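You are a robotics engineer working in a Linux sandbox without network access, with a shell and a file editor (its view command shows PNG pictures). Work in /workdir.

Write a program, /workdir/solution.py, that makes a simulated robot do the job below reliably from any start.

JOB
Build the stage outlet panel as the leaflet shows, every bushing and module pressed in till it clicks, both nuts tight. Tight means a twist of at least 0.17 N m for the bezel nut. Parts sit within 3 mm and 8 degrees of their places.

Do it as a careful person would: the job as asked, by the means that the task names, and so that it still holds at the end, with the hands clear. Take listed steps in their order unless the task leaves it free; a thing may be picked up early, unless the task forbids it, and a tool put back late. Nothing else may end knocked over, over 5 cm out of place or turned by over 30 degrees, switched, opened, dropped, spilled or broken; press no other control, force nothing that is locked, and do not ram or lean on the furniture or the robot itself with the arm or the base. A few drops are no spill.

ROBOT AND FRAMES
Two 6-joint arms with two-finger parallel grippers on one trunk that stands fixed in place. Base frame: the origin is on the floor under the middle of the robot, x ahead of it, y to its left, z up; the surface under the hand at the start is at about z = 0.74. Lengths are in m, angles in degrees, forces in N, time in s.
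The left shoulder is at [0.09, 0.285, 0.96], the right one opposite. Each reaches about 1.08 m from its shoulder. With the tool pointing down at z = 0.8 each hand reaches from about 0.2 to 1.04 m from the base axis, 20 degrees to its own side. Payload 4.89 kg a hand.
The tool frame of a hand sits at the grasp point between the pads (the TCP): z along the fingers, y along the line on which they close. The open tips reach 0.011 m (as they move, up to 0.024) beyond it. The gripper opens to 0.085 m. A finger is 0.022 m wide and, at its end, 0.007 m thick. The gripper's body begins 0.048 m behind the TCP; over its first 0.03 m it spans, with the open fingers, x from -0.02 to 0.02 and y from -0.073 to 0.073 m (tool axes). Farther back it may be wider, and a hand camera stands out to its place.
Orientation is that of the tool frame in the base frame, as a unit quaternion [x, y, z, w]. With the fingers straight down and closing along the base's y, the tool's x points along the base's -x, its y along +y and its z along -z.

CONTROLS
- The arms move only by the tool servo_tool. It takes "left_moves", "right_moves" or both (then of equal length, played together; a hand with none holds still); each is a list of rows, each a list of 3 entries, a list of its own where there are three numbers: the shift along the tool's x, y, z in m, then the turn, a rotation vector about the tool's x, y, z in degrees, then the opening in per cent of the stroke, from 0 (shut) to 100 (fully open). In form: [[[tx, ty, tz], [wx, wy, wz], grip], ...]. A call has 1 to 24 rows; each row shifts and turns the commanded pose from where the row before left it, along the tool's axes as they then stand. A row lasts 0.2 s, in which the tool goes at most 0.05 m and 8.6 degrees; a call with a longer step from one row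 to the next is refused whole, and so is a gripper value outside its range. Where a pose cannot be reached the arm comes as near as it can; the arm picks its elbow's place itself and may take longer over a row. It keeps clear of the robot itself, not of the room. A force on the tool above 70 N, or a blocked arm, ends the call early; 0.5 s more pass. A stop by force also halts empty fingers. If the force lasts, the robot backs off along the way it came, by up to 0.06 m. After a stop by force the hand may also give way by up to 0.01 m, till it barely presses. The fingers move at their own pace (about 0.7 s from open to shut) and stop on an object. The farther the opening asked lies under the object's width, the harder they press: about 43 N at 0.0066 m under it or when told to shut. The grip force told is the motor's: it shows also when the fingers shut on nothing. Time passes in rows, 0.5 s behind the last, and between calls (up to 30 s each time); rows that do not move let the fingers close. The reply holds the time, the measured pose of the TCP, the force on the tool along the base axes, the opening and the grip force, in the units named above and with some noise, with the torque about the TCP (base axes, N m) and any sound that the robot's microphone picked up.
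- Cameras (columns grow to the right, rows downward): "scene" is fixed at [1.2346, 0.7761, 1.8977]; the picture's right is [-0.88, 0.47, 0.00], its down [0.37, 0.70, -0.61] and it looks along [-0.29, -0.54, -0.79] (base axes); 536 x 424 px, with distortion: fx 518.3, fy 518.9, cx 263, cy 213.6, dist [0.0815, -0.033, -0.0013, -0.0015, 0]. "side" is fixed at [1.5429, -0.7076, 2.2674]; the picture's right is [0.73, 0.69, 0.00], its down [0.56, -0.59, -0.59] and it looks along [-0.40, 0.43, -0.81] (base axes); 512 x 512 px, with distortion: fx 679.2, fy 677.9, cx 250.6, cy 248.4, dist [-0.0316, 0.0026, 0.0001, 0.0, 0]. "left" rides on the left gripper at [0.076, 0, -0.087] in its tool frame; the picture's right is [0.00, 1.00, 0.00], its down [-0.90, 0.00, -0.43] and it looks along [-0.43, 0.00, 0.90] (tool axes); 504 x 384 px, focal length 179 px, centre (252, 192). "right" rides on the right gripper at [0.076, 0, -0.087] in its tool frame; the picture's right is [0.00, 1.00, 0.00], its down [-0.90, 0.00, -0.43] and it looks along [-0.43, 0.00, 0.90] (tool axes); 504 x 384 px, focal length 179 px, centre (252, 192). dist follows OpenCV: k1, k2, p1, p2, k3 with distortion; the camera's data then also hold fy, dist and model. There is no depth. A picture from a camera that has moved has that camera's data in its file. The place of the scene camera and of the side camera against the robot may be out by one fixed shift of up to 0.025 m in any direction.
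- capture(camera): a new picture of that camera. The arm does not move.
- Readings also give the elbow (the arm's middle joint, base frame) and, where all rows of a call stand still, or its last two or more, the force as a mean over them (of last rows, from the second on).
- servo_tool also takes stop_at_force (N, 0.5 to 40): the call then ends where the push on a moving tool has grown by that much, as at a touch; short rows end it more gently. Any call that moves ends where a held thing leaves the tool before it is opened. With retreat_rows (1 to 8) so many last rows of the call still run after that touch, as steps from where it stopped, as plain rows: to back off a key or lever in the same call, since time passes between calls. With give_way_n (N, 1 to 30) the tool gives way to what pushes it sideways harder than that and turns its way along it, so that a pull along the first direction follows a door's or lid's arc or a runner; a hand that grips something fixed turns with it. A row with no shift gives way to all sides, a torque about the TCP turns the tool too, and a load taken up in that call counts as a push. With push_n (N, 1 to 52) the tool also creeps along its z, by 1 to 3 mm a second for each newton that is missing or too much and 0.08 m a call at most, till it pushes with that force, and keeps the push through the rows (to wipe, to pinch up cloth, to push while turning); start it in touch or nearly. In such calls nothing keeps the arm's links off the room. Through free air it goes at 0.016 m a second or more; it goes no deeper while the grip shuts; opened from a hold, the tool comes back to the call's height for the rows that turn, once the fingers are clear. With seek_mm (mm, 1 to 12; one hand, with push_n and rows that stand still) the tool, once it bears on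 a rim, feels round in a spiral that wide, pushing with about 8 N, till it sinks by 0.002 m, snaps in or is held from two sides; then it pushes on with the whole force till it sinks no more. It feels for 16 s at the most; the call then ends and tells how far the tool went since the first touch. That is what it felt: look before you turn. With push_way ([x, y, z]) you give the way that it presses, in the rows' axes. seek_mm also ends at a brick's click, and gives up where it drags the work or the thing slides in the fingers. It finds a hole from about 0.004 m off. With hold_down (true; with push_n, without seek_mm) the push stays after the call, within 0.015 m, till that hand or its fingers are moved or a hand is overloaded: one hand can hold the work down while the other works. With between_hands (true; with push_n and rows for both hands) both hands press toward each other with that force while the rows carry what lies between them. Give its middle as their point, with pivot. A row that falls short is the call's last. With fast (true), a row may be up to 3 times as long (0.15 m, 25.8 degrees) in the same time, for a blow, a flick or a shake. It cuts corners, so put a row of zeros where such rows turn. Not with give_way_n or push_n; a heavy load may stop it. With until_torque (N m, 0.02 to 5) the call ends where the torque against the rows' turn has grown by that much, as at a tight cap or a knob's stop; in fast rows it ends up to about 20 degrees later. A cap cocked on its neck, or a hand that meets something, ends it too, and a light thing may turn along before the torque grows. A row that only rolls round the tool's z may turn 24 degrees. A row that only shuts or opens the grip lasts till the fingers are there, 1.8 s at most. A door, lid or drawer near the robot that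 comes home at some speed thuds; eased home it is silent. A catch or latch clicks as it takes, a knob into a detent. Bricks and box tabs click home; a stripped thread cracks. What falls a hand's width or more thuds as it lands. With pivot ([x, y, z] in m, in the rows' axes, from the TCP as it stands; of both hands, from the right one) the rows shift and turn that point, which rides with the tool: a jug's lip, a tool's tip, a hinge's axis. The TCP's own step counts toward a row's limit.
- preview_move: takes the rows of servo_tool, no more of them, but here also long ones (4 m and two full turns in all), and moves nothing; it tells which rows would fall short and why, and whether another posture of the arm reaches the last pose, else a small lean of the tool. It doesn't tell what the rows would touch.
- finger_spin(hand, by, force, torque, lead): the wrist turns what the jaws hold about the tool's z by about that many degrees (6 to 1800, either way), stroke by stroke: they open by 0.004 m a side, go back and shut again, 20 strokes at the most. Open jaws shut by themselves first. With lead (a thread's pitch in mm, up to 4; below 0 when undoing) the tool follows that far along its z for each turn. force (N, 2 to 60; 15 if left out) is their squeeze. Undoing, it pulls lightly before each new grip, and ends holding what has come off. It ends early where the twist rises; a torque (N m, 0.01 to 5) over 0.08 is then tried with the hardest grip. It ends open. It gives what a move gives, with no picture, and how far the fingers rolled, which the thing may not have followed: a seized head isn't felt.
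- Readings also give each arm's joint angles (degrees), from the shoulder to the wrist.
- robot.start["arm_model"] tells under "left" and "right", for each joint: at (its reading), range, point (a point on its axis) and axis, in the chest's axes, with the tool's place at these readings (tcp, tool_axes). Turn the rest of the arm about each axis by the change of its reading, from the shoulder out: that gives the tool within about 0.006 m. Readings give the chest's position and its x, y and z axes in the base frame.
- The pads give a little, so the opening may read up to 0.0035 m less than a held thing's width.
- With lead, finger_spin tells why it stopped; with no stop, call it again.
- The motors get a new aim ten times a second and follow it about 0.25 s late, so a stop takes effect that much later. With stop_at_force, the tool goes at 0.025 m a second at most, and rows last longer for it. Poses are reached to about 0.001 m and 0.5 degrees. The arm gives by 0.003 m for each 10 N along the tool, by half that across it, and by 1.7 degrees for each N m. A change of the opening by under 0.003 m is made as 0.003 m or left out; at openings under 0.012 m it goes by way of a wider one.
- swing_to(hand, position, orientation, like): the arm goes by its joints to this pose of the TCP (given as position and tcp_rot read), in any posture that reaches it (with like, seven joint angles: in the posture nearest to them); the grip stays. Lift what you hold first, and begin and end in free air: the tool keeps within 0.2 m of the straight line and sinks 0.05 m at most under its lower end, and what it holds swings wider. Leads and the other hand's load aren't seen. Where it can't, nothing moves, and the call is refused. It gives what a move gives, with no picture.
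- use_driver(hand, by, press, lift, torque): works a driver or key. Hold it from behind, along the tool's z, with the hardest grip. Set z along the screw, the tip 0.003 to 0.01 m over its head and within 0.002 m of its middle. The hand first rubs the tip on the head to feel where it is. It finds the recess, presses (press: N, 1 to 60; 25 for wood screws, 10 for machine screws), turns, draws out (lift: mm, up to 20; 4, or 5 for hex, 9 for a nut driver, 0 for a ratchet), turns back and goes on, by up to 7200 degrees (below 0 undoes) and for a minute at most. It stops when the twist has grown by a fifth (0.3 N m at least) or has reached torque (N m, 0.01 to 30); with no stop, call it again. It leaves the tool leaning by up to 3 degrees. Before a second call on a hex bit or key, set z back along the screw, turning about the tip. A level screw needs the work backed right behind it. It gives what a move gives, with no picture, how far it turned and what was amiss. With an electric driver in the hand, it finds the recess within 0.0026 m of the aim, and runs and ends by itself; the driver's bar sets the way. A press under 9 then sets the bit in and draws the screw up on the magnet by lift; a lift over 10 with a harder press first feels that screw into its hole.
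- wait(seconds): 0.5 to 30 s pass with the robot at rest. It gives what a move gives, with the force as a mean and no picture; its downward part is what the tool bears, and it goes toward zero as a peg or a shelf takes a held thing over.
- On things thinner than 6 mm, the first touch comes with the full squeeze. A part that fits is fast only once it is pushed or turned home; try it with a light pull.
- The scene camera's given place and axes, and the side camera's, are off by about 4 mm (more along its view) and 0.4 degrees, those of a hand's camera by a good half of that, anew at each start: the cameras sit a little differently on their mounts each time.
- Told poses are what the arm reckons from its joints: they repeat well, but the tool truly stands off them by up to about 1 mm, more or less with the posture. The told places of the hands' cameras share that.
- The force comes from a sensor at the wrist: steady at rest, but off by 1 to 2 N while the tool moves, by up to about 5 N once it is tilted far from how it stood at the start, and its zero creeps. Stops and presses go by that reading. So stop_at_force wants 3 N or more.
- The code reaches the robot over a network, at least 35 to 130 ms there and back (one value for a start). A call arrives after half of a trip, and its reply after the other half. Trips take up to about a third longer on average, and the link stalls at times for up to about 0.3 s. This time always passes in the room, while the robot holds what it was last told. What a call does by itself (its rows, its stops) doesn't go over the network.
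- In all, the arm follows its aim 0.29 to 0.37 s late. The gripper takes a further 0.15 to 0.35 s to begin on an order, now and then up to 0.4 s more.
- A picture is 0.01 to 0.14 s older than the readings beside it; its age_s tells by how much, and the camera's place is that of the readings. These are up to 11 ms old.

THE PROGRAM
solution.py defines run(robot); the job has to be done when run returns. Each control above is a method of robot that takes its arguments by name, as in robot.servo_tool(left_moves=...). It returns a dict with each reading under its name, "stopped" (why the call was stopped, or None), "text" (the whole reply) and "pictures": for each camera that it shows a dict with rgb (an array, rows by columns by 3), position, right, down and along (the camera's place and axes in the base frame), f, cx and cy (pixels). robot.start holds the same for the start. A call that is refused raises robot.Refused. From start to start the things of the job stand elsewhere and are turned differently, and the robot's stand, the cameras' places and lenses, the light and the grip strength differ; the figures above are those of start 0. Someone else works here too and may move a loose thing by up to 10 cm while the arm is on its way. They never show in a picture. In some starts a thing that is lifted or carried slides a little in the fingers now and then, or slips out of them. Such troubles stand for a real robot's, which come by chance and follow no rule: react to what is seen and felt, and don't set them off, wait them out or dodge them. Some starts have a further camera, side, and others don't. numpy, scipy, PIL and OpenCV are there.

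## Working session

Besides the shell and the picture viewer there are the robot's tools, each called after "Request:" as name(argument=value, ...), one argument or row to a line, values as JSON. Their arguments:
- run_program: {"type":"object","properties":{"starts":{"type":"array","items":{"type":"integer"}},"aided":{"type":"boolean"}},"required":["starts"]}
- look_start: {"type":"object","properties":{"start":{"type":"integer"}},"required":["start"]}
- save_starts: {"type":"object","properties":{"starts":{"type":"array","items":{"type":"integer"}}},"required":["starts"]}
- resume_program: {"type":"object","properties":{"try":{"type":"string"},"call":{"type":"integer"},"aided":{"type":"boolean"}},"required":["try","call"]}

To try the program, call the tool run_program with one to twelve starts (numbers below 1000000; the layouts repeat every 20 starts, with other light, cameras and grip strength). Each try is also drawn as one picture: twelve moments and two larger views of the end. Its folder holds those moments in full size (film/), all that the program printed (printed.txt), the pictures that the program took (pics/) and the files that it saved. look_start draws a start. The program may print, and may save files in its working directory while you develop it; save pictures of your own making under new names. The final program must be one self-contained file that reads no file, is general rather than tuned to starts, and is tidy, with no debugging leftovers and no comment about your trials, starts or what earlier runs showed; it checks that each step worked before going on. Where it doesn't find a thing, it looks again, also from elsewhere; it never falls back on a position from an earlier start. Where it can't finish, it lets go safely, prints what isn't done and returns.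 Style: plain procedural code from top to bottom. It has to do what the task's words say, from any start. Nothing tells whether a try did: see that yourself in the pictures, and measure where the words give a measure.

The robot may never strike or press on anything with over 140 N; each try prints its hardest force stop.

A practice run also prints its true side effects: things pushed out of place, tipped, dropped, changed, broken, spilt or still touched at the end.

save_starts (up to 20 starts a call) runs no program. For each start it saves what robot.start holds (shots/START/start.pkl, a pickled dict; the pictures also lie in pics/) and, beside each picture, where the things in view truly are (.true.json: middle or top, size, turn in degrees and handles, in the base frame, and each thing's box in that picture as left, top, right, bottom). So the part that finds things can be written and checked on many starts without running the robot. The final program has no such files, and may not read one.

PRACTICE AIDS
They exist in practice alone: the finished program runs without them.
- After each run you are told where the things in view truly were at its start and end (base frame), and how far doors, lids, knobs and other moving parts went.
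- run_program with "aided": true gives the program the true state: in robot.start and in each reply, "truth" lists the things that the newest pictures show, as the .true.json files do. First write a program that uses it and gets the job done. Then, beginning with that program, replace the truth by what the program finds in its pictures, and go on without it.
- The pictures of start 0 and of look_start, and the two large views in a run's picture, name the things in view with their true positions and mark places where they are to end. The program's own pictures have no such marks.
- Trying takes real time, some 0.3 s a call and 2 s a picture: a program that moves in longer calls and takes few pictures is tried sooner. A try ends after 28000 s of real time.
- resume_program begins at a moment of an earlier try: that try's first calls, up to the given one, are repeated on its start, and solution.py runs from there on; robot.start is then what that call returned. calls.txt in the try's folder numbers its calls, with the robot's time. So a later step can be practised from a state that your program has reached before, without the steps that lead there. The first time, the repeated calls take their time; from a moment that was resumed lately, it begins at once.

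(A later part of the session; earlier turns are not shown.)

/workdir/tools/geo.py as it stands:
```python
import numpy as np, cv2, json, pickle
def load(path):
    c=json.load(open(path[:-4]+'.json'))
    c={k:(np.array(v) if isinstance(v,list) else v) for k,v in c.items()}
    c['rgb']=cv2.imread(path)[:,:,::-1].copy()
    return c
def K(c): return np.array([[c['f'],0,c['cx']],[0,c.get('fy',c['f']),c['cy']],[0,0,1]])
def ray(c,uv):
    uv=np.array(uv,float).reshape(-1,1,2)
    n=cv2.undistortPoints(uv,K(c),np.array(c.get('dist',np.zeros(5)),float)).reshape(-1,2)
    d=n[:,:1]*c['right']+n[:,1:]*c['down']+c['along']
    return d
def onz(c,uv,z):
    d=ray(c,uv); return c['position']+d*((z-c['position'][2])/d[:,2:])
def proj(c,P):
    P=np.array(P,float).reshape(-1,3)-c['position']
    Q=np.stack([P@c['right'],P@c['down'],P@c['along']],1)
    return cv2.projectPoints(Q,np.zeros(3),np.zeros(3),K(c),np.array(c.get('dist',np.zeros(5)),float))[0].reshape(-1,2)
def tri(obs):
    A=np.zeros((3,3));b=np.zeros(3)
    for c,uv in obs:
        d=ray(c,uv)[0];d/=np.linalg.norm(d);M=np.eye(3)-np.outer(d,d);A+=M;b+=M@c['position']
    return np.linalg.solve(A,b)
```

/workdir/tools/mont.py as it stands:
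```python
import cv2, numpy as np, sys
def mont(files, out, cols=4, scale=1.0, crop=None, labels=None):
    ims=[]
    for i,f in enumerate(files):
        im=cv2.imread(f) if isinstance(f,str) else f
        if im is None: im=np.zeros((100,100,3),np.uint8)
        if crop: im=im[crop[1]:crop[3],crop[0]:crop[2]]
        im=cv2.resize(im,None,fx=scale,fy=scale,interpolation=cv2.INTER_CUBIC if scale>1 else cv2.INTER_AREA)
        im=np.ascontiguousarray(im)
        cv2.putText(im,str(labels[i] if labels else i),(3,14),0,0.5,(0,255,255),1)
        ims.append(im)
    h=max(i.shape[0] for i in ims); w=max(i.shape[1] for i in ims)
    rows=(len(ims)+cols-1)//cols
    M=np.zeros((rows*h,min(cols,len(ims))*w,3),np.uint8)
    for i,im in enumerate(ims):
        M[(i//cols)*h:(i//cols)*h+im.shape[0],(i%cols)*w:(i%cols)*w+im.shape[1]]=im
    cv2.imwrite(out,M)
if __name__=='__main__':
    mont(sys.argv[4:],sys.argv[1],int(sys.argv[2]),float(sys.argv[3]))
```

```bash
cd /workdir; cat runs/004_start0/printed.txt | cut -c1-200; ls runs/004_start0/pics/*.png | xargs -n1 basename | tr '\n' ' '
```

```text
move right [ 0.6  -0.45  1.12] err [-0.3  0.   0.5] [0.1146 0.     0.    ] F [0.3, -0.4, 0.0] T [0.04, 0.06, -0.01] op 0.0853 0.0 t 2.1 []
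move left [0.78 0.3  1.1 ] err [-0.8  1.2 -0.2] [-0.1146  0.0001 -0.0001] F [0.2, 0.3, 0.5] T [-0.06, 0.03, 0.01] op 0.0853 0.1 t 4.4 []
move left [0.78 0.1  0.95] err [0.1 0.1 0.1] [0.1147 0.1145 0.    ] F [0.4, 1.0, -0.2] T [-0.16, 0.07, 0.01] op 0.0853 0.0 t 6.4 []
[0.7799, 0.1008, 0.9504] [0.001, 1.0, -0.001, 0.001] [0.6, 1.0, 0.2]
[0.7799, 0.1007, 0.9503] [0.001, 1.0, -0.001, 0.001] [0.4, 1.2, 0.1]
[0.7799, 0.1007, 0.9503] [0.001, 1.0, -0.001, 0.001] [0.4, 1.0, 0.1]
0.0003 [0.7806, 0.0994, 0.9501] [0.001, 1.0, -0.001, 0.0] 11.5
0.0003 [0.7805, 0.0993, 0.9494] [0.001, 1.0, -0.001, 0.001] 12.3
0.0003 [0.7804, 0.0993, 0.9494] [0.001, 1.0, -0.001, 0.001] 13.2
-0.0003 [0.7804, 0.0993, 0.9494] [0.001, 1.0, -0.001, 0.001] 14.2
-0.0003 [0.7804, 0.0993, 0.9494] [0.001, 1.0, -0.001, 0.001] 15.1
-0.0003 [0.7812, 0.0989, 0.9503] [0.001, 1.0, -0.001, 0.0] 15.9
0 [0.7814, 0.0989, 0.9503] [0.001, 1.0, -0.001, 0.001] 16.8
0 [0.7814, 0.0989, 0.9503] [0.001, 1.0, -0.001, 0.001] 17.7
0 [0.7814, 0.0989, 0.9503] [0.001, 1.0, -0.001, 0.001] 18.6
real 9.44676399230957
move left [0.68 0.1  0.9 ] err [-0.1  0.2 -0.5] [-0.0001 -0.1146  0.0001] F [0.8, 0.9, 0.3] T [-0.12, 0.11, 0.0] op 0.0853 0.0 t 19.9 []
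move left [0.66 0.1  0.85] err [-0.7 -0.2  0.5] [ 0.2077  0.0546 -0.0969] F [-1.7, -0.8, -0.7] T [0.07, -0.12, -0.07] op 0.0853 0.1 t 22.0 []
move left [0.65 0.16 0.82] err [0.2 0.2 0.3] [-0.2077  0.0546  0.0969] F [-1.0, -0.9, -0.1] T [0.09, -0.14, -0.09] op 0.0853 0.1 t 23.6 []
move left [0.65 0.06 0.82] err [ 0.4 -0.3 -0.6] [-0.2077  0.0546  0.0969] F [-1.4, -1.0, -0.7] T [0.1, -0.09, -0.1] op 0.0853 0.1 t 25.6 []
move left [ 0.635 -0.03   0.82 ] err [-1.1 -0.9  1. ] [ 0.3047 -0.3056  0.1109] F [-1.8, -0.6, -0.8] T [0.06, -0.13, -0.07] op 0.0853 0.1 t 27.6 []
stopped stopped in row 3 (left hand): the arm was blocked (forearm on something outside); the commanded pose is now the measured one
move left [0.67 0.03 0.79] err [-11.8 -22.7  15.4] [-0.0554 -0.2016  0.1523] F [-1.0, -0.2, -1.7] T [0.03, 0.02, -0.02] op 0.0853 0.2 t 28.8 []
move left [0.67  0.115 0.79 ] err [-1.1 -3.2  3.5] [ 0.007  -0.2016 -0.2562] F [-2.0, -0.8, -0.8] T [0.08, -0.16, -0.07] op 0.0853 0.1 t 30.9 []
move left [0.655 0.115 0.785] err [-0.7 -0.2 -0.1] [ 0.0484 -0.0977  0.1038] F [-1.3, -1.0, -0.8] T [0.11, -0.09, -0.09] op 0.0853 0.1 t 32.5 []
move left [0.68 0.15 0.9 ] err [ 0.1  0.3 -0.1] [-0.1146  0.1146  0.2292] F [0.4, 0.9, -0.3] T [-0.12, 0.05, -0.01] op 0.0853 0.0 t 34.6 []
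real 20.679830074310303
move left [0.85 0.03 0.92] err [ 0.5 -1.2 -0.1] [ 0.      0.     -0.3438] F [0.8, 0.7, 0.1] T [-0.11, 0.12, 0.0] op 0.0853 0.0 t 36.9 []
[17.6, 63.4, 0.0, 24.9, 88.3, 90.0, 17.2]
move left [0.85 0.03 0.92] err [-0.6  0.9  0.4] [-0.0297 -0.1107  0.2036] F [0.1, 0.6, -0.1] T [-0.08, 0.02, -0.01] op 0.0853 0.0 t 38.5 []
move left [0.85 0.03 0.92] err [ 0.  -0.5 -0.1] [-0.0573 -0.0992  0.155 ] F [0.6, 0.5, 0.2] T [-0.08, 0.09, 0.0] op 0.0853 0.0 t 40.6 []
[17.5, 63.0, 0.0, 25.8, 88.9, 90.0, -42.3]
move left [0.85 0.03 0.92] err [ 0.1  0.2 -0.5] [ 0.2979  0.172  -0.0978] F [0.6, 0.1, -0.3] T [-0.01, 0.08, 0.0] op 0.0853 0.1 t 43.5 []
[17.5, 63.4, 0.0, 24.9, 88.1, 90.1, -102.6]
move left [0.85 0.03 0.92] err [0.2 0.5 0. ] [-0.2256 -0.0398  0.0359] F [0.0, 0.8, 0.2] T [-0.11, 0.0, 0.0] op 0.0853 0.0 t 45.9 []
[17.4, 62.9, 0.0, 25.9, 88.9, 89.8, -142.6]
move left [0.85 0.03 0.92] err [-0.3 -0.3  0.5] [ -0.0763   0.2847 137.2561] F [0.4, 0.8, -0.3] T [-0.11, 0.06, 0.0] op 0.0853 0.0 t 47.7 []
move left [0.85 0.03 0.92] err [-0.3 -1.3  0.2] [ -0.1332   0.2307 107.2562] F [0.6, 0.9, -0.6] T [-0.13, 0.08, 0.01] op 0.0853 0.0 t 48.6 []
[17.6, 63.0, 0.0, 25.6, 88.7, 89.8, -175.2]
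move left [0.85 0.03 0.92] err [-1.1 -2.3  0.4] [ 0.0863 -0.322  46.6739] F [0.8, 0.8, 0.4] T [-0.11, 0.11, 0.0] op 0.0853 0.1 t 49.5 []
[17.8, 63.0, 0.0, 25.7, 88.8, 90.3, -175.5]
move left [0.85 0.03 0.92] err [-1.1 -2.3  0.3] [ -0.1678  -0.3357 166.6737] F [0.7, 0.7, 0.4] T [-0.11, 0.1, 0.0] op 0.0853 0.1 t 50.5 []
[17.8, 63.0, 0.0, 25.7, 88.8, 90.3, -175.5]
move left [0.86 0.01 0.84] err [-10.7  16.4  80.2] [ -0.1678  -0.3357 166.6737] F [0.9, 1.0, 0.3] T [-0.15, 0.13, 0.01] op 0.0853 0.1 t 51.5 []
[17.8, 63.3, 0.0, 25.1, 88.5, 90.3, -175.4]
move left [0.86 0.01 0.84] err [-0.9  0.5 -0.3] [0.0593 0.2215 0.2036] F [0.8, 0.4, 0.5] T [-0.06, 0.1, 0.01] op 0.0853 0.1 t 56.4 []
move left [0.86 0.01 0.84] err [0.7 0.  0.6] [-0.0154 -0.2558  0.2544] F [0.4, 0.8, 0.1] T [-0.12, 0.06, 0.0] op 0.0853 0.1 t 58.5 []
[18.5, 69.1, 0.0, 25.1, 94.6, 90.0, -41.2]
move left [0.86 0.01 0.84] err [-0.3 -0.3 -0.3] [ 0.0153 -0.2557 -0.4108] F [0.7, 0.5, -0.2] T [-0.08, 0.1, 0.0] op 0.0853 0.1 t 61.5 []
[18.6, 69.1, 0.0, 25.3, 94.6, 90.0, -101.8]
move left [0.86 0.01 0.84] err [0.2 0.  0.3] [0.1129 0.0199 0.2816] F [0.3, 0.7, -0.3] T [-0.1, 0.04, -0.01] op 0.0853 0.0 t 63.9 []
[18.6, 69.6, 0.0, 24.2, 93.7, 90.1, -141.1]
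move left [0.86 0.01 0.84] err [-0.5 -1.   0.2] [  0.0759  -0.2833 135.8635] F [0.5, 0.5, -0.4] T [-0.08, 0.07, -0.01] op 0.0853 0.1 t 65.6 []
move left [0.86 0.01 0.84] err [-0.5 -0.9  0.1] [  0.1327  -0.2298 105.9913] F [0.5, 0.5, -0.1] T [-0.08, 0.06, -0.01] op 0.0853 0.1 t 66.5 []
[18.7, 69.5, 0.0, 24.4, 93.9, 90.2, -175.3]
move left [0.86 0.01 0.84] err [-1.1 -2.   0.1] [ 0.2038 -0.1177 45.9914] F [1.0, 0.7, -0.4] T [-0.1, 0.14, 0.0] op 0.0853 0.0 t 67.5 []
[18.7, 69.5, 0.0, 24.5, 93.9, 90.2, -175.2]
move left [0.86 0.01 0.84] err [-0.7 -3.3  0.2] [ -0.      -0.3343 165.9912] F [0.4, 0.7, -0.1] T [-0.11, 0.06, 0.01] op 0.0853 0.1 t 68.5 []
[18.8, 69.8, 0.0, 23.8, 93.6, 90.2, -175.2]
move left [0.9  0.1  0.86] err [-40.7 -93.3 -19.7] [ -0.3337  -1.0011 165.5195] F [0.5, 0.7, -0.3] T [-0.09, 0.06, 0.0] op 0.0853 0.0 t 69.4 []
move left [0.8  0.1  0.86] err [ 58.9 -94.4 -19.9] [ -0.3337  -1.0011 165.5195] F [0.4, 0.6, -0.2] T [-0.08, 0.06, 0.0] op 0.0853 0.1 t 70.4 []
move left [ 0.8  -0.05  0.86] err [ 58.5  54.7 -19.8] [ -0.3337  -1.0011 165.5195] F [0.6, 0.8, 0.1] T [-0.12, 0.08, 0.0] op 0.0853 0.0 t 71.4 []
move left [0.83 0.   0.82] err [28.5  4.7 20.2] [ -0.3337  -1.0011 165.5195] F [0.4, 0.9, 0.3] T [-0.13, 0.04, 0.0] op 0.0853 0.0 t 72.4 []
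real 48.383002519607544
move left [0.7  0.45 1.05] err [ 147.2 -419.6 -197.2] [0.609  0.2629 1.0408] F [0.5, 0.6, -0.3] T [-0.06, 0.06, 0.0] op 0.0853 0.0 t 73.3 []
move right [ 0.78 -0.3   1.05] err [-0.9 -1.3  0.8] [0. 0. 0.] F [0.5, 0.7, -0.1] T [-0.09, 0.08, 0.0] op 0.0853 0.0 t 76.1 []
move right [ 0.85 -0.03  0.92] err [ -5.2 -31.9  20.4] [ 2.2915 -0.1146  0.3437] F [-10.3, -28.1, 17.5] T [1.63, 0.16, 0.29] op 0.0844 0.1 t 78.2 []
[15.0, 56.9, 0.0, 34.7, 92.3, 87.8, 14.7]
move right [ 0.85 -0.03  0.92] err [ -4.8 -31.6  20.7] [  2.5214   0.4358 -29.3077] F [-9.3, -28.1, 18.1] T [1.64, -0.05, 0.15] op 0.0848 0.0 t 79.2 []
move right [ 0.85 -0.03  0.92] err [ -4.7 -31.9  20.4] [  2.4011   1.1098 -58.7296] F [-7.9, -28.2, 18.1] T [1.7, 0.03, 0.14] op 0.0848 0.0 t 80.1 []
[14.9, 56.8, 0.0, 35.0, 92.7, 87.6, 13.7]
move right [ 0.85 -0.03  0.92] err [ -4.7 -31.9  20.4] [   1.7565    2.4905 -118.717 ] F [-7.8, -28.3, 18.1] T [1.7, 0.06, 0.13] op 0.0848 0.2 t 81.0 []
[14.9, 56.8, 0.0, 35.1, 92.7, 87.6, 13.7]
move right [ 0.85 -0.03  0.92] err [ -4.7 -31.9  20.4] [   0.9349    3.4422 -158.7047] F [-7.4, -28.5, 18.0] T [1.73, 0.09, 0.14] op 0.0848 0.1 t 82.0 []
[14.9, 56.8, 0.0, 35.1, 92.7, 87.6, 13.7]
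move right [ 0.85 -0.03  0.92] err [ -4.7 -31.9  20.4] [ 2.405  -0.8846 31.2553] F [-7.8, -28.3, 17.9] T [1.72, 0.05, 0.14] op 0.0848 0.0 t 83.0 []
move right [ 0.85 -0.03  0.92] err [ -4.7 -31.9  20.4] [ 2.1701 -1.5305 61.2501] F [-7.7, -28.4, 18.0] T [1.73, 0.05, 0.16] op 0.0848 0.0 t 83.9 []
[14.9, 56.8, 0.0, 35.1, 92.7, 87.6, 13.7]
move right [ 0.85 -0.03  0.92] err [ -4.7 -31.9  20.4] [  1.2897  -2.7905 121.3518] F [-7.8, -28.2, 18.1] T [1.7, 0.04, 0.15] op 0.0848 0.0 t 84.8 []
[14.9, 56.8, 0.0, 35.1, 92.7, 87.6, 13.7]
move right [ 0.85 -0.03  0.92] err [ -4.7 -31.9  20.5] [ 2.5205 -0.2291  1.3748] F [-7.7, -28.3, 18.4] T [1.71, 0.07, 0.16] op 0.0848 0.1 t 85.8 []
[14.9, 56.8, 0.0, 35.1, 92.7, 87.6, 13.7]
move right [ 0.86 -0.01  0.84] err [-14.7 -51.9 100.4] [ 2.5205 -0.2291  1.3748] F [-7.8, -28.2, 18.1] T [1.71, 0.05, 0.17] op 0.0848 0.1 t 86.8 []
[14.9, 56.8, 0.0, 35.1, 92.7, 87.6, 13.6]
move right [ 0.86 -0.01  0.84] err [-14.7 -51.9 100.4] [  2.52     0.4355 -28.6203] F [-7.7, -28.2, 18.0] T [1.7, 0.04, 0.16] op 0.0848 0.1 t 87.7 []
move right [ 0.86 -0.01  0.84] err [-14.7 -51.9 100.4] [  2.4007   1.1095 -58.6151] F [-7.6, -28.5, 18.2] T [1.74, 0.06, 0.17] op 0.0848 0.0 t 88.6 []
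[14.9, 56.8, 0.0, 35.1, 92.7, 87.6, 13.6]
move right [ 0.86 -0.01  0.84] err [-14.7 -51.9 100.4] [   1.7558    2.4896 -118.6024] F [-7.7, -28.2, 18.1] T [1.7, 0.08, 0.17] op 0.0848 0.1 t 89.6 []
[14.9, 56.8, 0.0, 35.1, 92.7, 87.6, 13.6]
move right [ 0.86 -0.01  0.84] err [-14.7 -51.9 100.4] [   0.9344    3.4403 -158.5902] F [-7.7, -28.3, 18.1] T [1.72, 0.03, 0.17] op 0.0848 0.2 t 90.6 []
[14.9, 56.7, 0.0, 35.1, 92.7, 87.6, 13.6]
move right [ 0.86 -0.01  0.84] err [-14.7 -51.9 100.5] [ 2.4052 -0.8847 31.3699] F [-7.6, -28.4, 18.2] T [1.73, 0.06, 0.17] op 0.0848 0.0 t 91.5 []
move right [ 0.86 -0.01  0.84] err [-14.7 -51.9 100.4] [ 2.1705 -1.5308 61.3647] F [-7.6, -28.3, 18.2] T [1.7, 0.04, 0.18] op 0.0848 0.1 t 92.4 []
[14.9, 56.7, 0.0, 35.1, 92.7, 87.6, 13.6]
move right [ 0.86 -0.01  0.84] err [-14.7 -51.9 100.4] [  1.2897  -2.7905 121.3518] F [-7.8, -28.1, 18.1] T [1.69, 0.03, 0.17] op 0.0848 0.1 t 93.4 []
[14.9, 56.7, 0.0, 35.1, 92.7, 87.6, 13.6]
move right [ 0.86 -0.01  0.84] err [-14.7 -51.9 100.5] [ 2.5205 -0.2291  1.3748] F [-7.4, -28.3, 18.3] T [1.72, 0.08, 0.18] op 0.0848 0.1 t 94.6 []
[14.9, 56.7, 0.0, 35.1, 92.7, 87.6, 13.6]
move right [ 0.9  -0.1   0.86] err [-1.9  5.3 -8.1] [-2.6351  0.4583  0.    ] F [-0.1, -0.2, 0.3] T [0.02, 0.0, 0.0] op 0.0853 0.1 t 97.4 []
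stopped stopped in row 5 (left hand): the force on the tool passed its limit at 88 N (the readings are from after the stop) (hand on the other arm); the commanded pose is now the measured one
move right [ 0.8  -0.1   0.86] err [25.4 -8.8  2.4] [-1.0324  2.8679 -8.1448] F [0.6, 0.1, 0.1] T [-0.05, 0.05, 0.02] op 0.0853 0.0 t 99.0 []
move right [0.8  0.05 0.86] err [  26.4 -135.2    1.1] [ 0.8022  1.6043 -5.9589] F [22.4, -46.0, 0.7] T [1.6, 0.79, -0.81] op 0.0804 0.1 t 100.2 []
move right [0.83 0.   0.82] err [ -3.5 -84.9  41.4] [ 1.0313  1.6043 -5.9588] F [21.9, -46.3, 0.7] T [1.57, 0.76, -0.78] op 0.0799 0.0 t 101.2 []
real 72.11426782608032
move right [ 0.8  -0.29  0.95] err [-3.7 21.6  5.7] [-1.9477 -0.4583  1.9477] F [0.4, 0.4, -0.3] T [-0.07, 0.08, -0.02] op 0.0853 0.0 t 103.6 []
move right [ 0.8  -0.29  0.85] err [-0.1  0.1 -0.1] [ 0.     -0.2292 -0.2292] F [0.0, 0.1, 0.4] T [-0.01, 0.01, -0.01] op 0.0853 0.0 t 105.6 []
move right [ 0.8 -0.2  0.8] err [-0.6  0.6 -0.4] [0.     0.     0.3438] F [0.0, 0.1, 0.4] T [-0.01, 0.0, 0.0] op 0.0853 0.0 t 107.5 []
move right [ 0.8  -0.37  0.8 ] err [ 0.5 -0.7  0.1] [ 0.      0.1146 -0.2292] F [-0.4, 0.3, 0.6] T [-0.06, -0.05, 0.0] op 0.0853 0.0 t 109.7 []
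move right [ 0.92  -0.275  0.84 ] err [-0.9  0.4 -0.1] [ 0.      0.2292 -0.2292] F [-0.2, -0.1, 0.2] T [0.01, -0.03, 0.0] op 0.0853 0.1 t 111.9 []
move right [ 0.95  -0.275  0.82 ] err [ 0.3 -0.5  0. ] [ 0.2292 -0.3438  0.2292] F [0.3, 0.3, 0.5] T [-0.05, 0.06, -0.01] op 0.0853 0.1 t 113.4 []
move right [ 0.96 -0.3   0.82] err [-0.5  0.5  0.6] [-0.3438  0.      0.2292] F [-0.3, 0.4, 0.0] T [-0.05, -0.04, -0.01] op 0.0853 0.0 t 115.0 []
move right [ 0.94  -0.275  0.82 ] err [ 0.5  0.1 -0.6] [ 0.3549  0.0726 -0.4108] F [0.4, -0.2, 0.1] T [0.04, 0.05, 0.0] op 0.0853 0.1 t 118.0 []
move right [ 0.94  -0.275  0.82 ] err [ 0.3 -0.1 -0.2] [0.     0.1621 0.3242] F [-0.1, 0.3, 0.6] T [-0.04, -0.01, -0.02] op 0.0853 0.0 t 120.2 []
move right [ 0.94  -0.275  0.82 ] err [ 0.4 -0.2 -0.4] [-0.2546 -0.0293 -0.1327] F [0.6, 0.2, 0.3] T [-0.04, 0.1, -0.01] op 0.0853 0.1 t 122.9 []
move right [ 0.94  -0.275  0.82 ] err [0.  0.1 0.4] [-0.2483 -0.2083 -0.2125] F [0.7, 1.1, 0.2] T [-0.15, 0.09, -0.01] op 0.0853 0.0 t 125.1 []
real 88.61197710037231
000_left.png 000_right.png 000_scene.png 000_side.png 023_left.png 025_left.png 028_left.png 030_left.png 032_left.png 034_left.png 038_left.png 042_left.png 044_left.png 047_left.png 050_left.png 052_left.png 054_left.png 057_left.png 061_left.png 063_left.png 066_left.png 069_left.png 071_left.png 073_left.png 076_left.png 078_left.png 080_left.png 082_left.png 087_right.png 090_right.png 092_right.png 095_right.png 098_right.png 100_right.png 102_right.png 105_right.png 108_right.png 110_right.png 112_right.png 116_right.png 118_right.png 120_right.png 123_right.png 125_right.png 127_right.png 129_right.png 132_right.png 134_right.png 136_right.png 139_right.png 141_right.png 143_right.png 145_right.png 148_right.png 150_right.png 152_right.png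 155_right.png 
```

```bash
cd /workdir; python3 tools/mont.py v/a.png 2 1.9 runs/004_start0/pics/0{23,25,28,30,32,34}_left.png;  python3 tools/mont.py v/b.png 3 1.3 runs/004_start0/pics/1{32,34,36,39,41,43,45,48,50,52,55}_right.png
```

```text
(no output)
```

View /workdir/v/a.png

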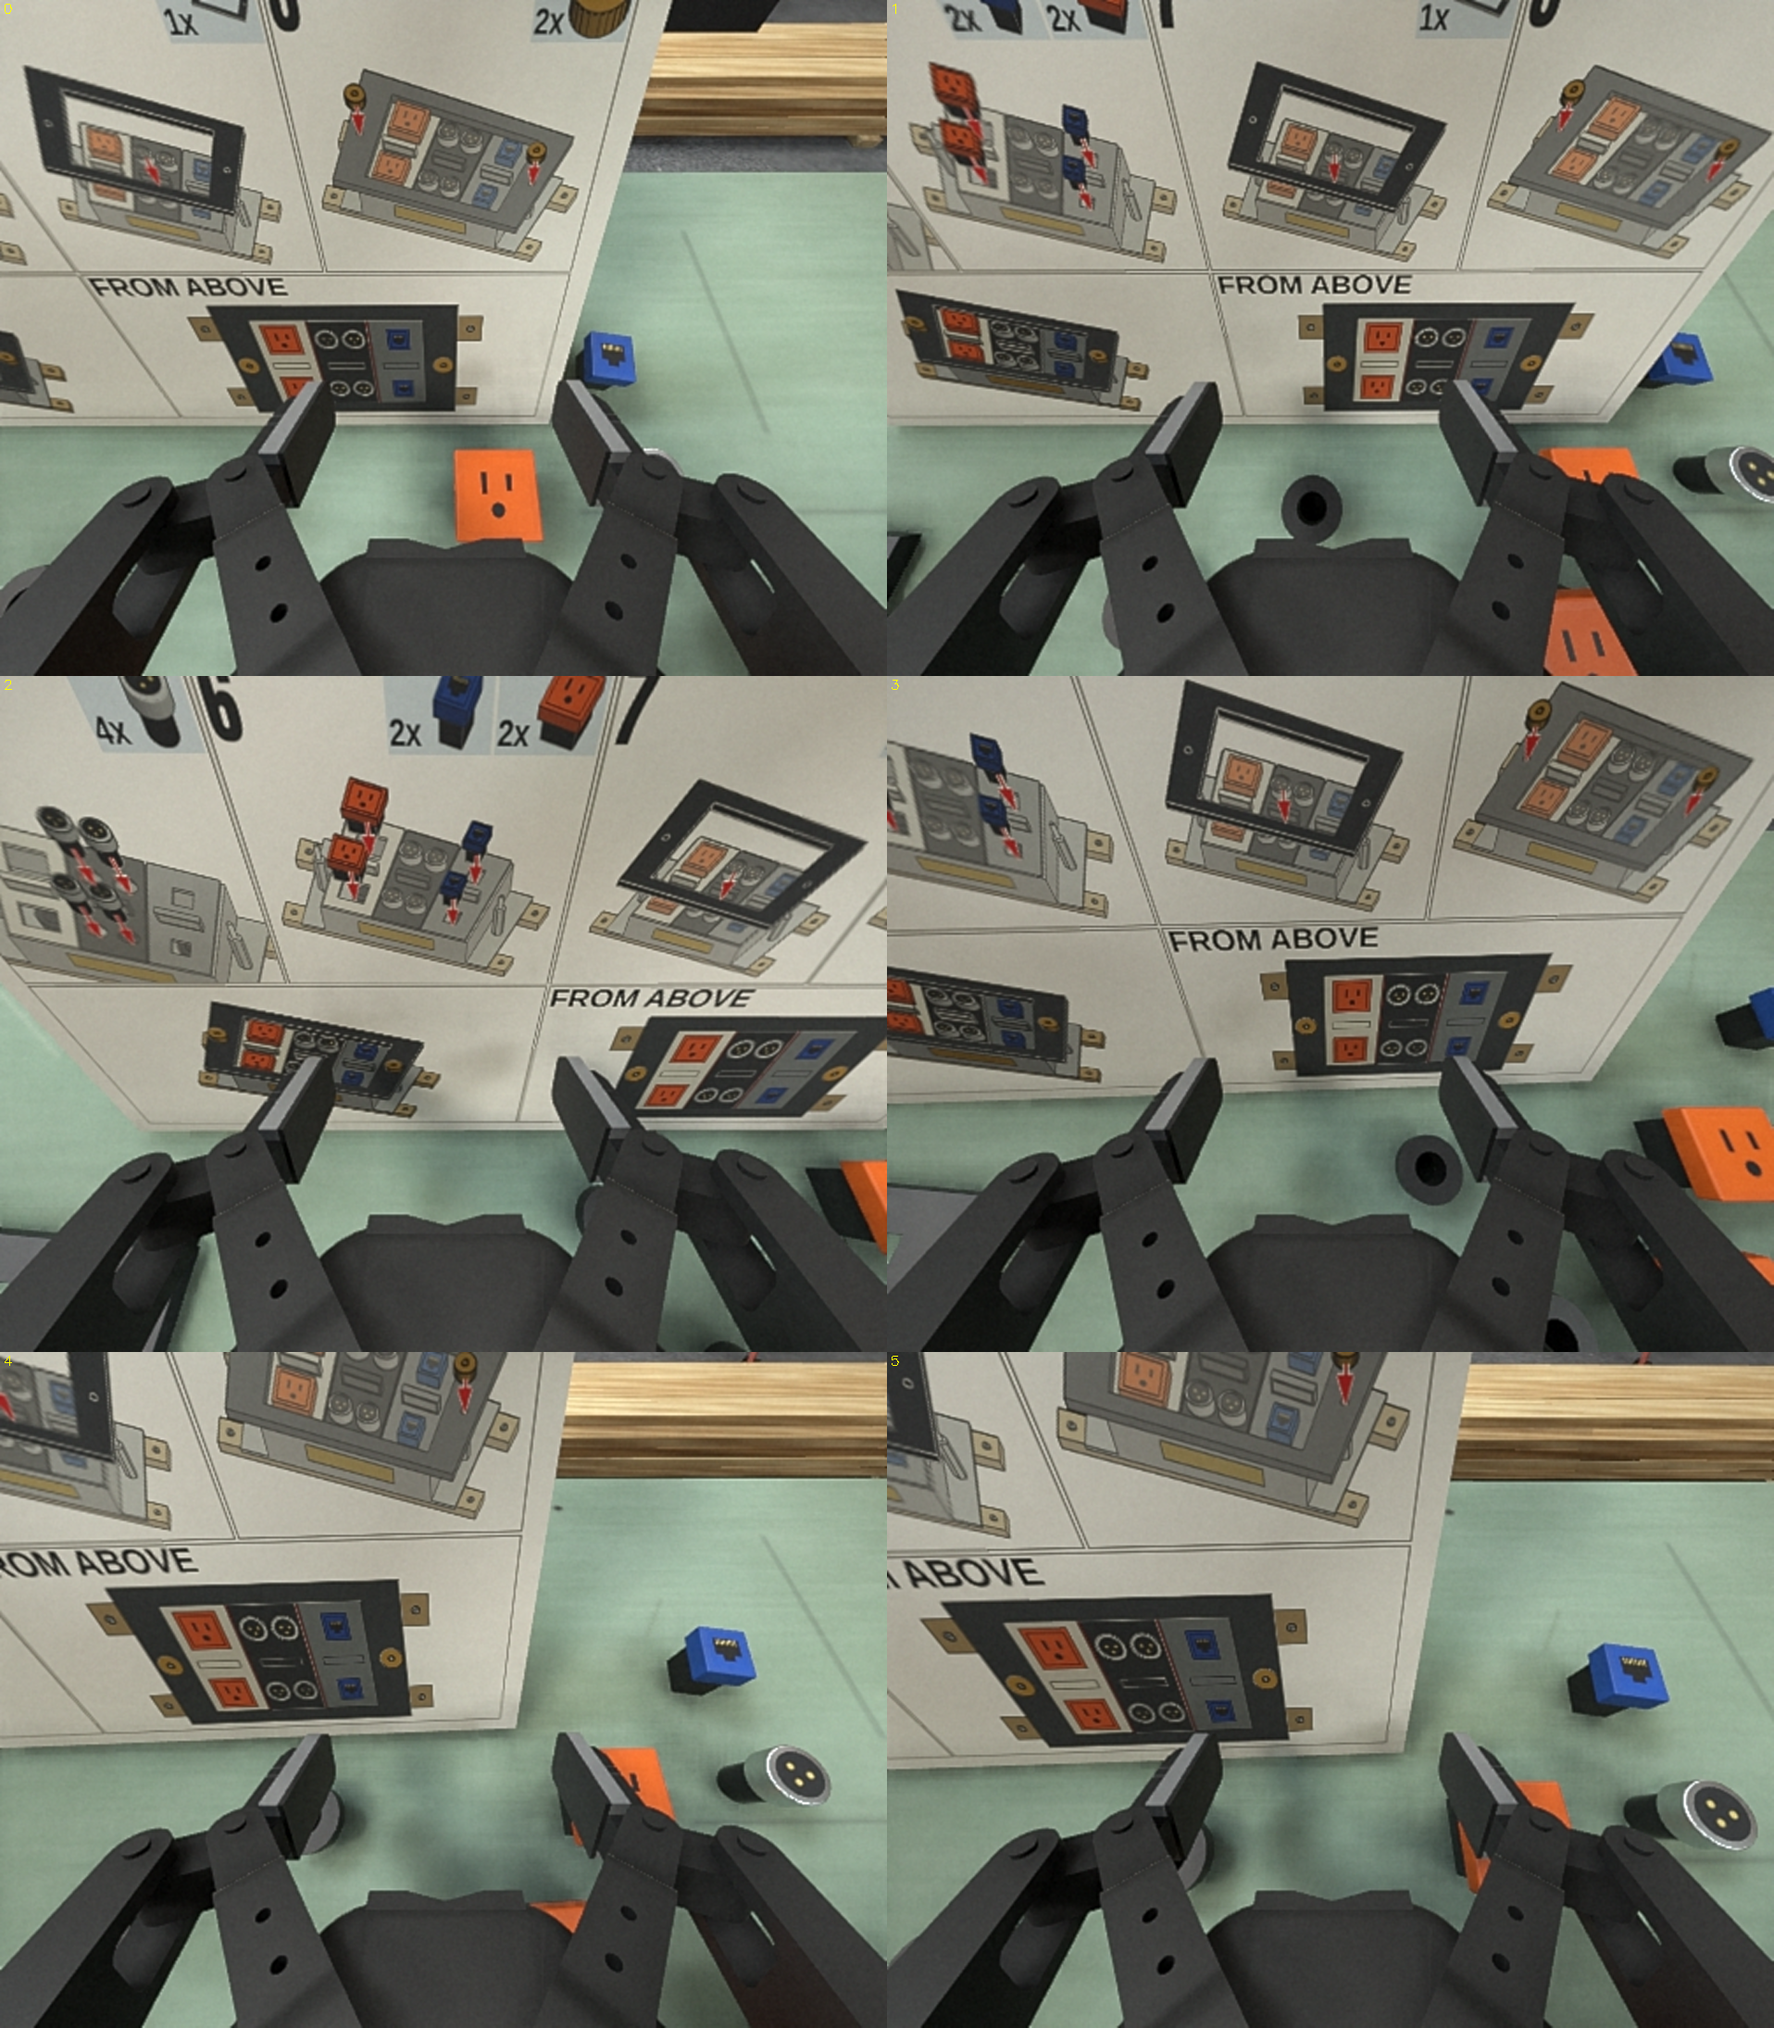

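View /workdir/v/b.png

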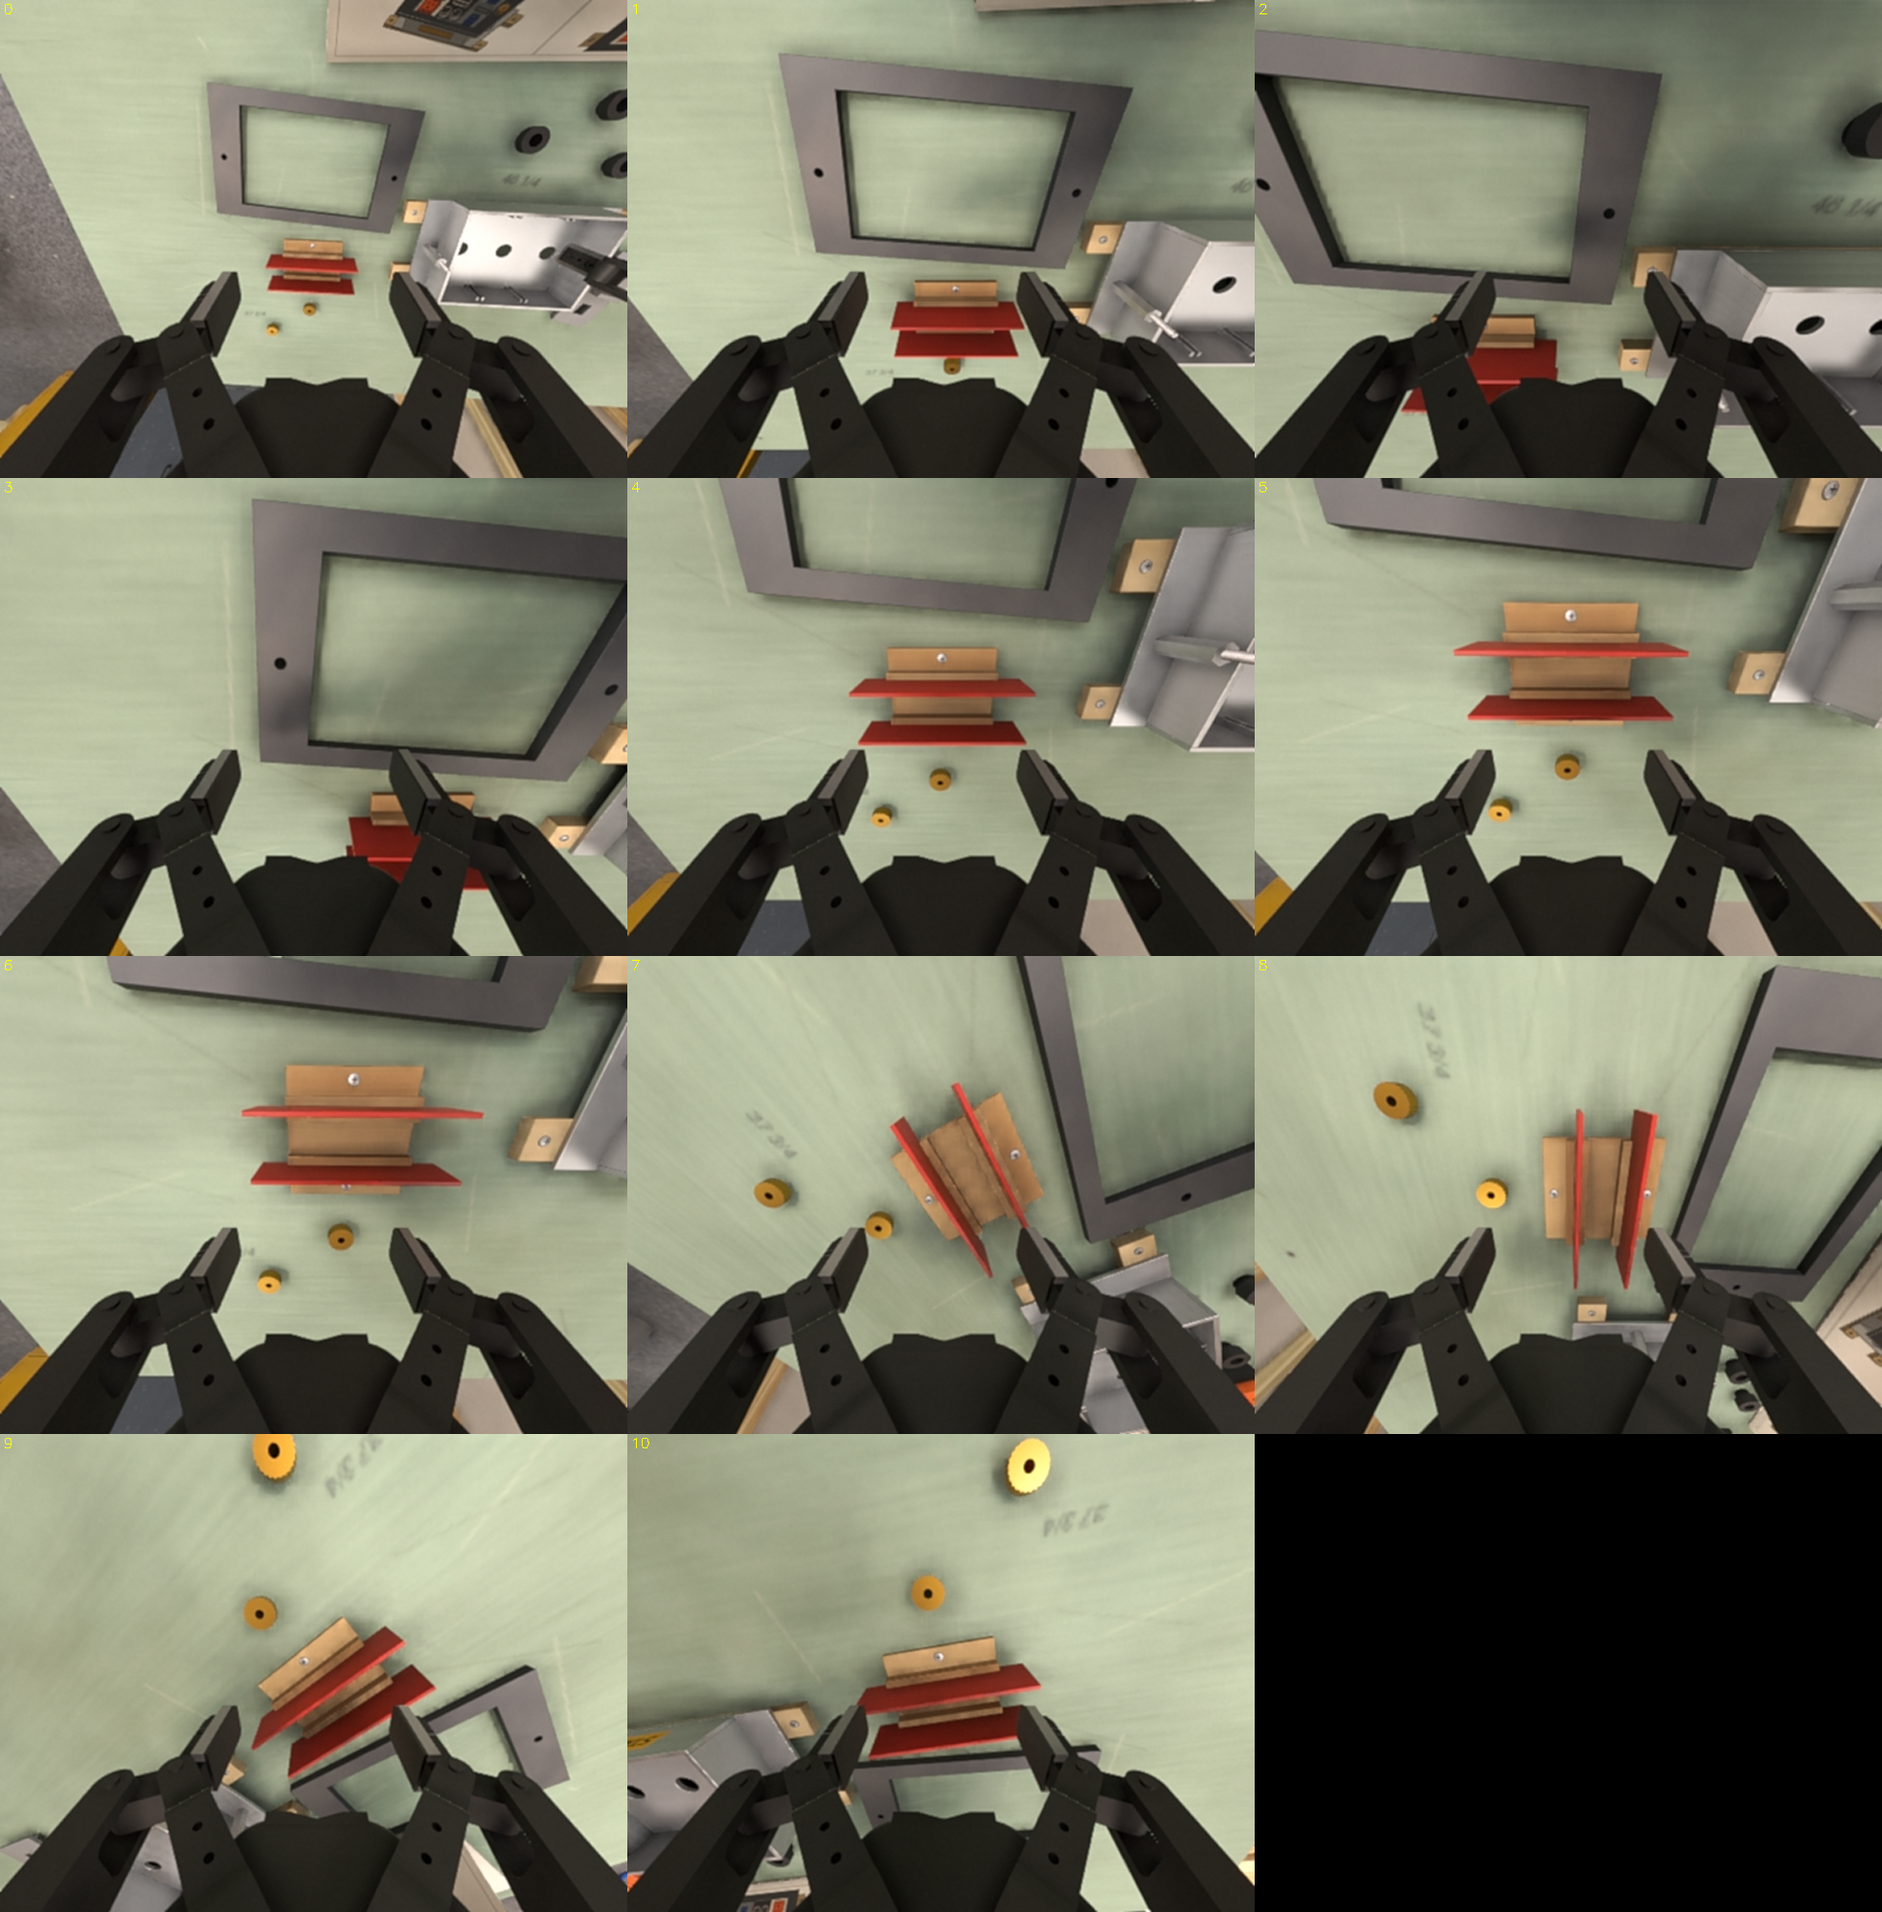

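```bash
cd /workdir; cat > tools/ba.py <<'E'
import sys,glob,itertools; sys.path.insert(0,'/workdir/tools')
from geo import *
from scipy.optimize import least_squares
from scipy.spatial.transform import Rotation as Rot
np.set_printoptions(precision=4,suppress=True,linewidth=150)
def fix(c,e):
    R=np.stack([c['right'],c['down'],c['along']],1)
    R2=R@Rot.from_rotvec(e[3:6]).as_matrix()
    return {**c,'position':c['position']+R@e[:3],'right':R2[:,0],'down':R2[:,1],'along':R2[:,2],'f':c['f']*(1+(e[6] if len(e)>6 else 0)),'cx':c['cx']-0.5,'cy':c['cy']-0.5}
def calib(files,verbose=True,usef=False):
    cs=[load(f) for f in files]
    sift=cv2.SIFT_create(contrastThreshold=0.01,enable_precise_upscale=True)
    F=[]
    for c in cs:
        g=cv2.cvtColor(c['rgb'],cv2.COLOR_RGB2GRAY)
        # rectify to a nadir view
        f=300;R=np.stack([c['right'],c['down'],c['along']],1);N=np.array([[0,1,0],[1,0,0],[0,0,-1.]]).T
        Kn=np.array([[f,0,450],[0,f,450],[0,0,1.]])
        H=K(c)@R.T@N@np.linalg.inv(Kn)
        w=cv2.warpPerspective(g,H,(900,900),flags=cv2.INTER_CUBIC|cv2.WARP_INVERSE_MAP)
        m=np.zeros_like(g);m[6:205,6:-6]=255;m[205:290,200:305]=255
        m=cv2.warpPerspective(m,H,(900,900),flags=cv2.INTER_NEAREST|cv2.WARP_INVERSE_MAP)
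        k,d=sift.detectAndCompute(w,m)
        uv=cv2.perspectiveTransform(np.array([p.pt for p in k])[None],H)[0]
        F.append((uv,d))
    M=[]
    bf=cv2.BFMatcher()
    for i,j in itertools.combinations(range(len(cs)),2):
        if np.linalg.norm(cs[i]['position']-cs[j]['position'])<0.02: continue
        m=[a for a,b in bf.knnMatch(F[i][1],F[j][1],k=2) if a.distance<0.65*b.distance]
        if len(m)<4: continue
        M.append((i,j,F[i][0][[a.queryIdx for a in m]],F[j][0][[a.trainIdx for a in m]]))
    def res(e,split=False):
        C=[fix(c,e) for c in cs];o=[]
        for i,j,a,b in M:
            da=ray(C[i],a);db=ray(C[j],b);t=C[j]['position']-C[i]['position']
            n=np.cross(t,da);n/=np.linalg.norm(n,axis=1)[:,None]
            o.append((n*db).sum(1)/np.linalg.norm(db,axis=1)*179)
        return o if split else np.concatenate(o)
    e=np.zeros(7 if usef else 6)
    for sc in (2,0.5,0.2):
        s=least_squares(res,e,loss='cauchy',f_scale=sc,x_scale=0.001);e=s.x
    r=res(e)
    if verbose: print(len(r),'med',np.median(abs(res(0*e))),'->',np.median(abs(r)),'mm',e[:3]*1000,'deg',np.degrees(e[3:6]),e[6:],'sd',np.sqrt(np.diag(np.linalg.inv(s.jac.T@s.jac)))*0.2*1000)
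    return e
if __name__=='__main__':
    L=[f'runs/003_start0/pics/{n:03d}_left.png' for n in (5,7,10,13,15)]+[f'runs/004_start0/pics/{n:03d}_left.png' for n in (38,42,44,47,50,61,63,66,69)]
    Rr=[f'runs/004_start0/pics/{n:03d}_right.png' for n in (132,134,136,139,141,143,145,148,150,152,155)]
    calib(L,usef=True);calib(Rr,usef=True)
    pickle.dump({'left':calib(L),'right':calib(Rr)},open('cal0.pkl','wb'))
E
python3 tools/ba.py
```

```text
3653 med 8.064812403186478 -> 7.873248210614214 mm [ 1.3048  1.8157 -1.8994] deg [-0.0051  0.2675  0.0514] [-0.0004] sd [0.0715 0.2891 0.5642 0.2784 0.2527 0.4743 0.749 ]
675 med 2.7324674946767558 -> 2.7322050140324943 mm [ -0.6179   1.9814 -10.9672] deg [-0.032   0.0917 -0.1828] [-0.0022] sd [0.1503 1.2877 2.6749 0.5051 0.5647 0.6939 1.1506]
3653 med 8.064812403186478 -> 7.865604446575372 mm [ 1.292   1.8893 -2.0868] deg [-0.0043  0.2709  0.047 ] [] sd [0.0684 0.2547 0.4622 0.2764 0.2337 0.4575]
675 med 2.7324674946767558 -> 2.766147628908366 mm [ -0.6133   1.8143 -11.0502] deg [-0.0522  0.0866 -0.172 ] [] sd [0.1476 1.2418 2.5978 0.5441 0.5497 0.6783]
```

```bash
cd /workdir; python3 - <<'E'
s=open('tools/ba.py').read()
s=s.replace("""        M.append((i,j,F[i][0][[a.queryIdx for a in m]],F[j][0][[a.trainIdx for a in m]]))
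""","""        a,b=F[i][0][[a.queryIdx for a in m]],F[j][0][[a.trainIdx for a in m]]
        d=np.min([np.linalg.norm(onz(cs[i],a,z)-onz(cs[j],b,z),axis=1) for z in np.arange(0.736,0.8,0.002)],0)
        k=d<0.006
        if k.sum()>2: M.append((i,j,a[k],b[k]))
""").replace("return o if split else np.concatenate(o)","return o if split else np.concatenate(o+[e[:3]/0.002*0.05,e[3:6]/0.003*0.05]*16) if 0 else np.concatenate(o+[e[:3]/0.002*0.05,e[3:6]/0.003*0.05]*16)")
open('tools/ba.py','w').write(s)
E
python3 tools/ba.py
cat > tools/ortho.py <<'E'
import sys; sys.path.insert(0,'/workdir/tools')
from ba import *
CAL=pickle.load(open('/workdir/cal0.pkl','rb'))
def ld(run,n,h):
    return fix(load(glob.glob(f'/workdir/runs/{run:03d}_*/pics/{n:03d}_{h}.png')[0]),CAL[h])
def ortho(c,o,u,v,w,h,res=0.0002,grid=0.01):
    o,u,v=map(lambda a:np.array(a,float),(o,u,v))
    a=np.arange(-w/2,w/2,res);b=np.arange(-h/2,h/2,res)
    P=o+a[None,:,None]*u+b[:,None,None]*v-c['position']
    z=P@c['along']
    im=cv2.remap(c['rgb'],(P@c['right']/z*c['f']+c['cx']).astype('f4'),(P@c['down']/z*c['f']+c['cy']).astype('f4'),cv2.INTER_CUBIC)[:,:,::-1].copy()
    if grid:
        for i in range(-50,50):
            x=int(round((i*grid+w/2)/res));y=int(round((i*grid+h/2)/res))
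            cv2.putText(im,str(int(round(i*grid*1000))),(x-8,im.shape[0]-4),0,0.35,(0,0,255));cv2.putText(im,str(int(round(i*grid*1000))),(0,y+3),0,0.35,(0,0,255))
            for j in range(-50,50):
                cv2.drawMarker(im,(x,int(round((j*grid+h/2)/res))),(255,0,255),cv2.MARKER_CROSS,4 if i or j else 14)
    return im
def top(c,o,w,h,res=0.0002,grid=0.01,yaw=0):
    a=np.radians(yaw)
    return ortho(c,o,[-np.sin(a),np.cos(a),0],[np.cos(a),np.sin(a),0],w,h,res,grid)
from mont import mont
E
python3 - <<'E'
import sys; sys.path.insert(0,'/workdir/tools')
from ortho import *
c=ld(3,10,'left');c2=ld(4,69,'left')
mont([top(c,[.86,0,.758],.28,.16,0.0003),top(c2,[.86,0,.758],.28,.16,0.0003),top(c,[.86,0,.795],.28,.16,0.0003),top(c2,[.86,0,.795],.28,.16,0.0003)],'v/a.png',2)
E
```

```text
1401 med 0.4974993408930995 -> 0.2232930536787604 mm [ 1.1923  1.836  -1.9435] deg [0.0063 0.2794 0.0435] [0.] sd [0.0985 0.3894 0.7108 0.3459 0.3439 0.6476 0.9033]
414 med 0.3056298933028864 -> 0.1326192761209442 mm [-0.8136 -1.3591 -4.0611] deg [-0.0183  0.1349 -0.2311] [-0.0025] sd [0.1507 0.9816 1.9913 0.562  0.5525 0.9052 1.1667]
1401 med 0.4974993408930995 -> 0.22370587086547714 mm [ 1.1932  1.8278 -1.9262] deg [0.0059 0.2792 0.0439] [] sd [0.0971 0.3436 0.6007 0.3156 0.3357 0.6259]
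414 med 0.3056298933028864 -> 0.13934529043834082 mm [-0.8789 -1.3679 -4.032 ] deg [-0.02    0.1426 -0.198 ] [] sd [0.1576 0.9513 2.0069 0.6266 0.5891 0.9172]
```

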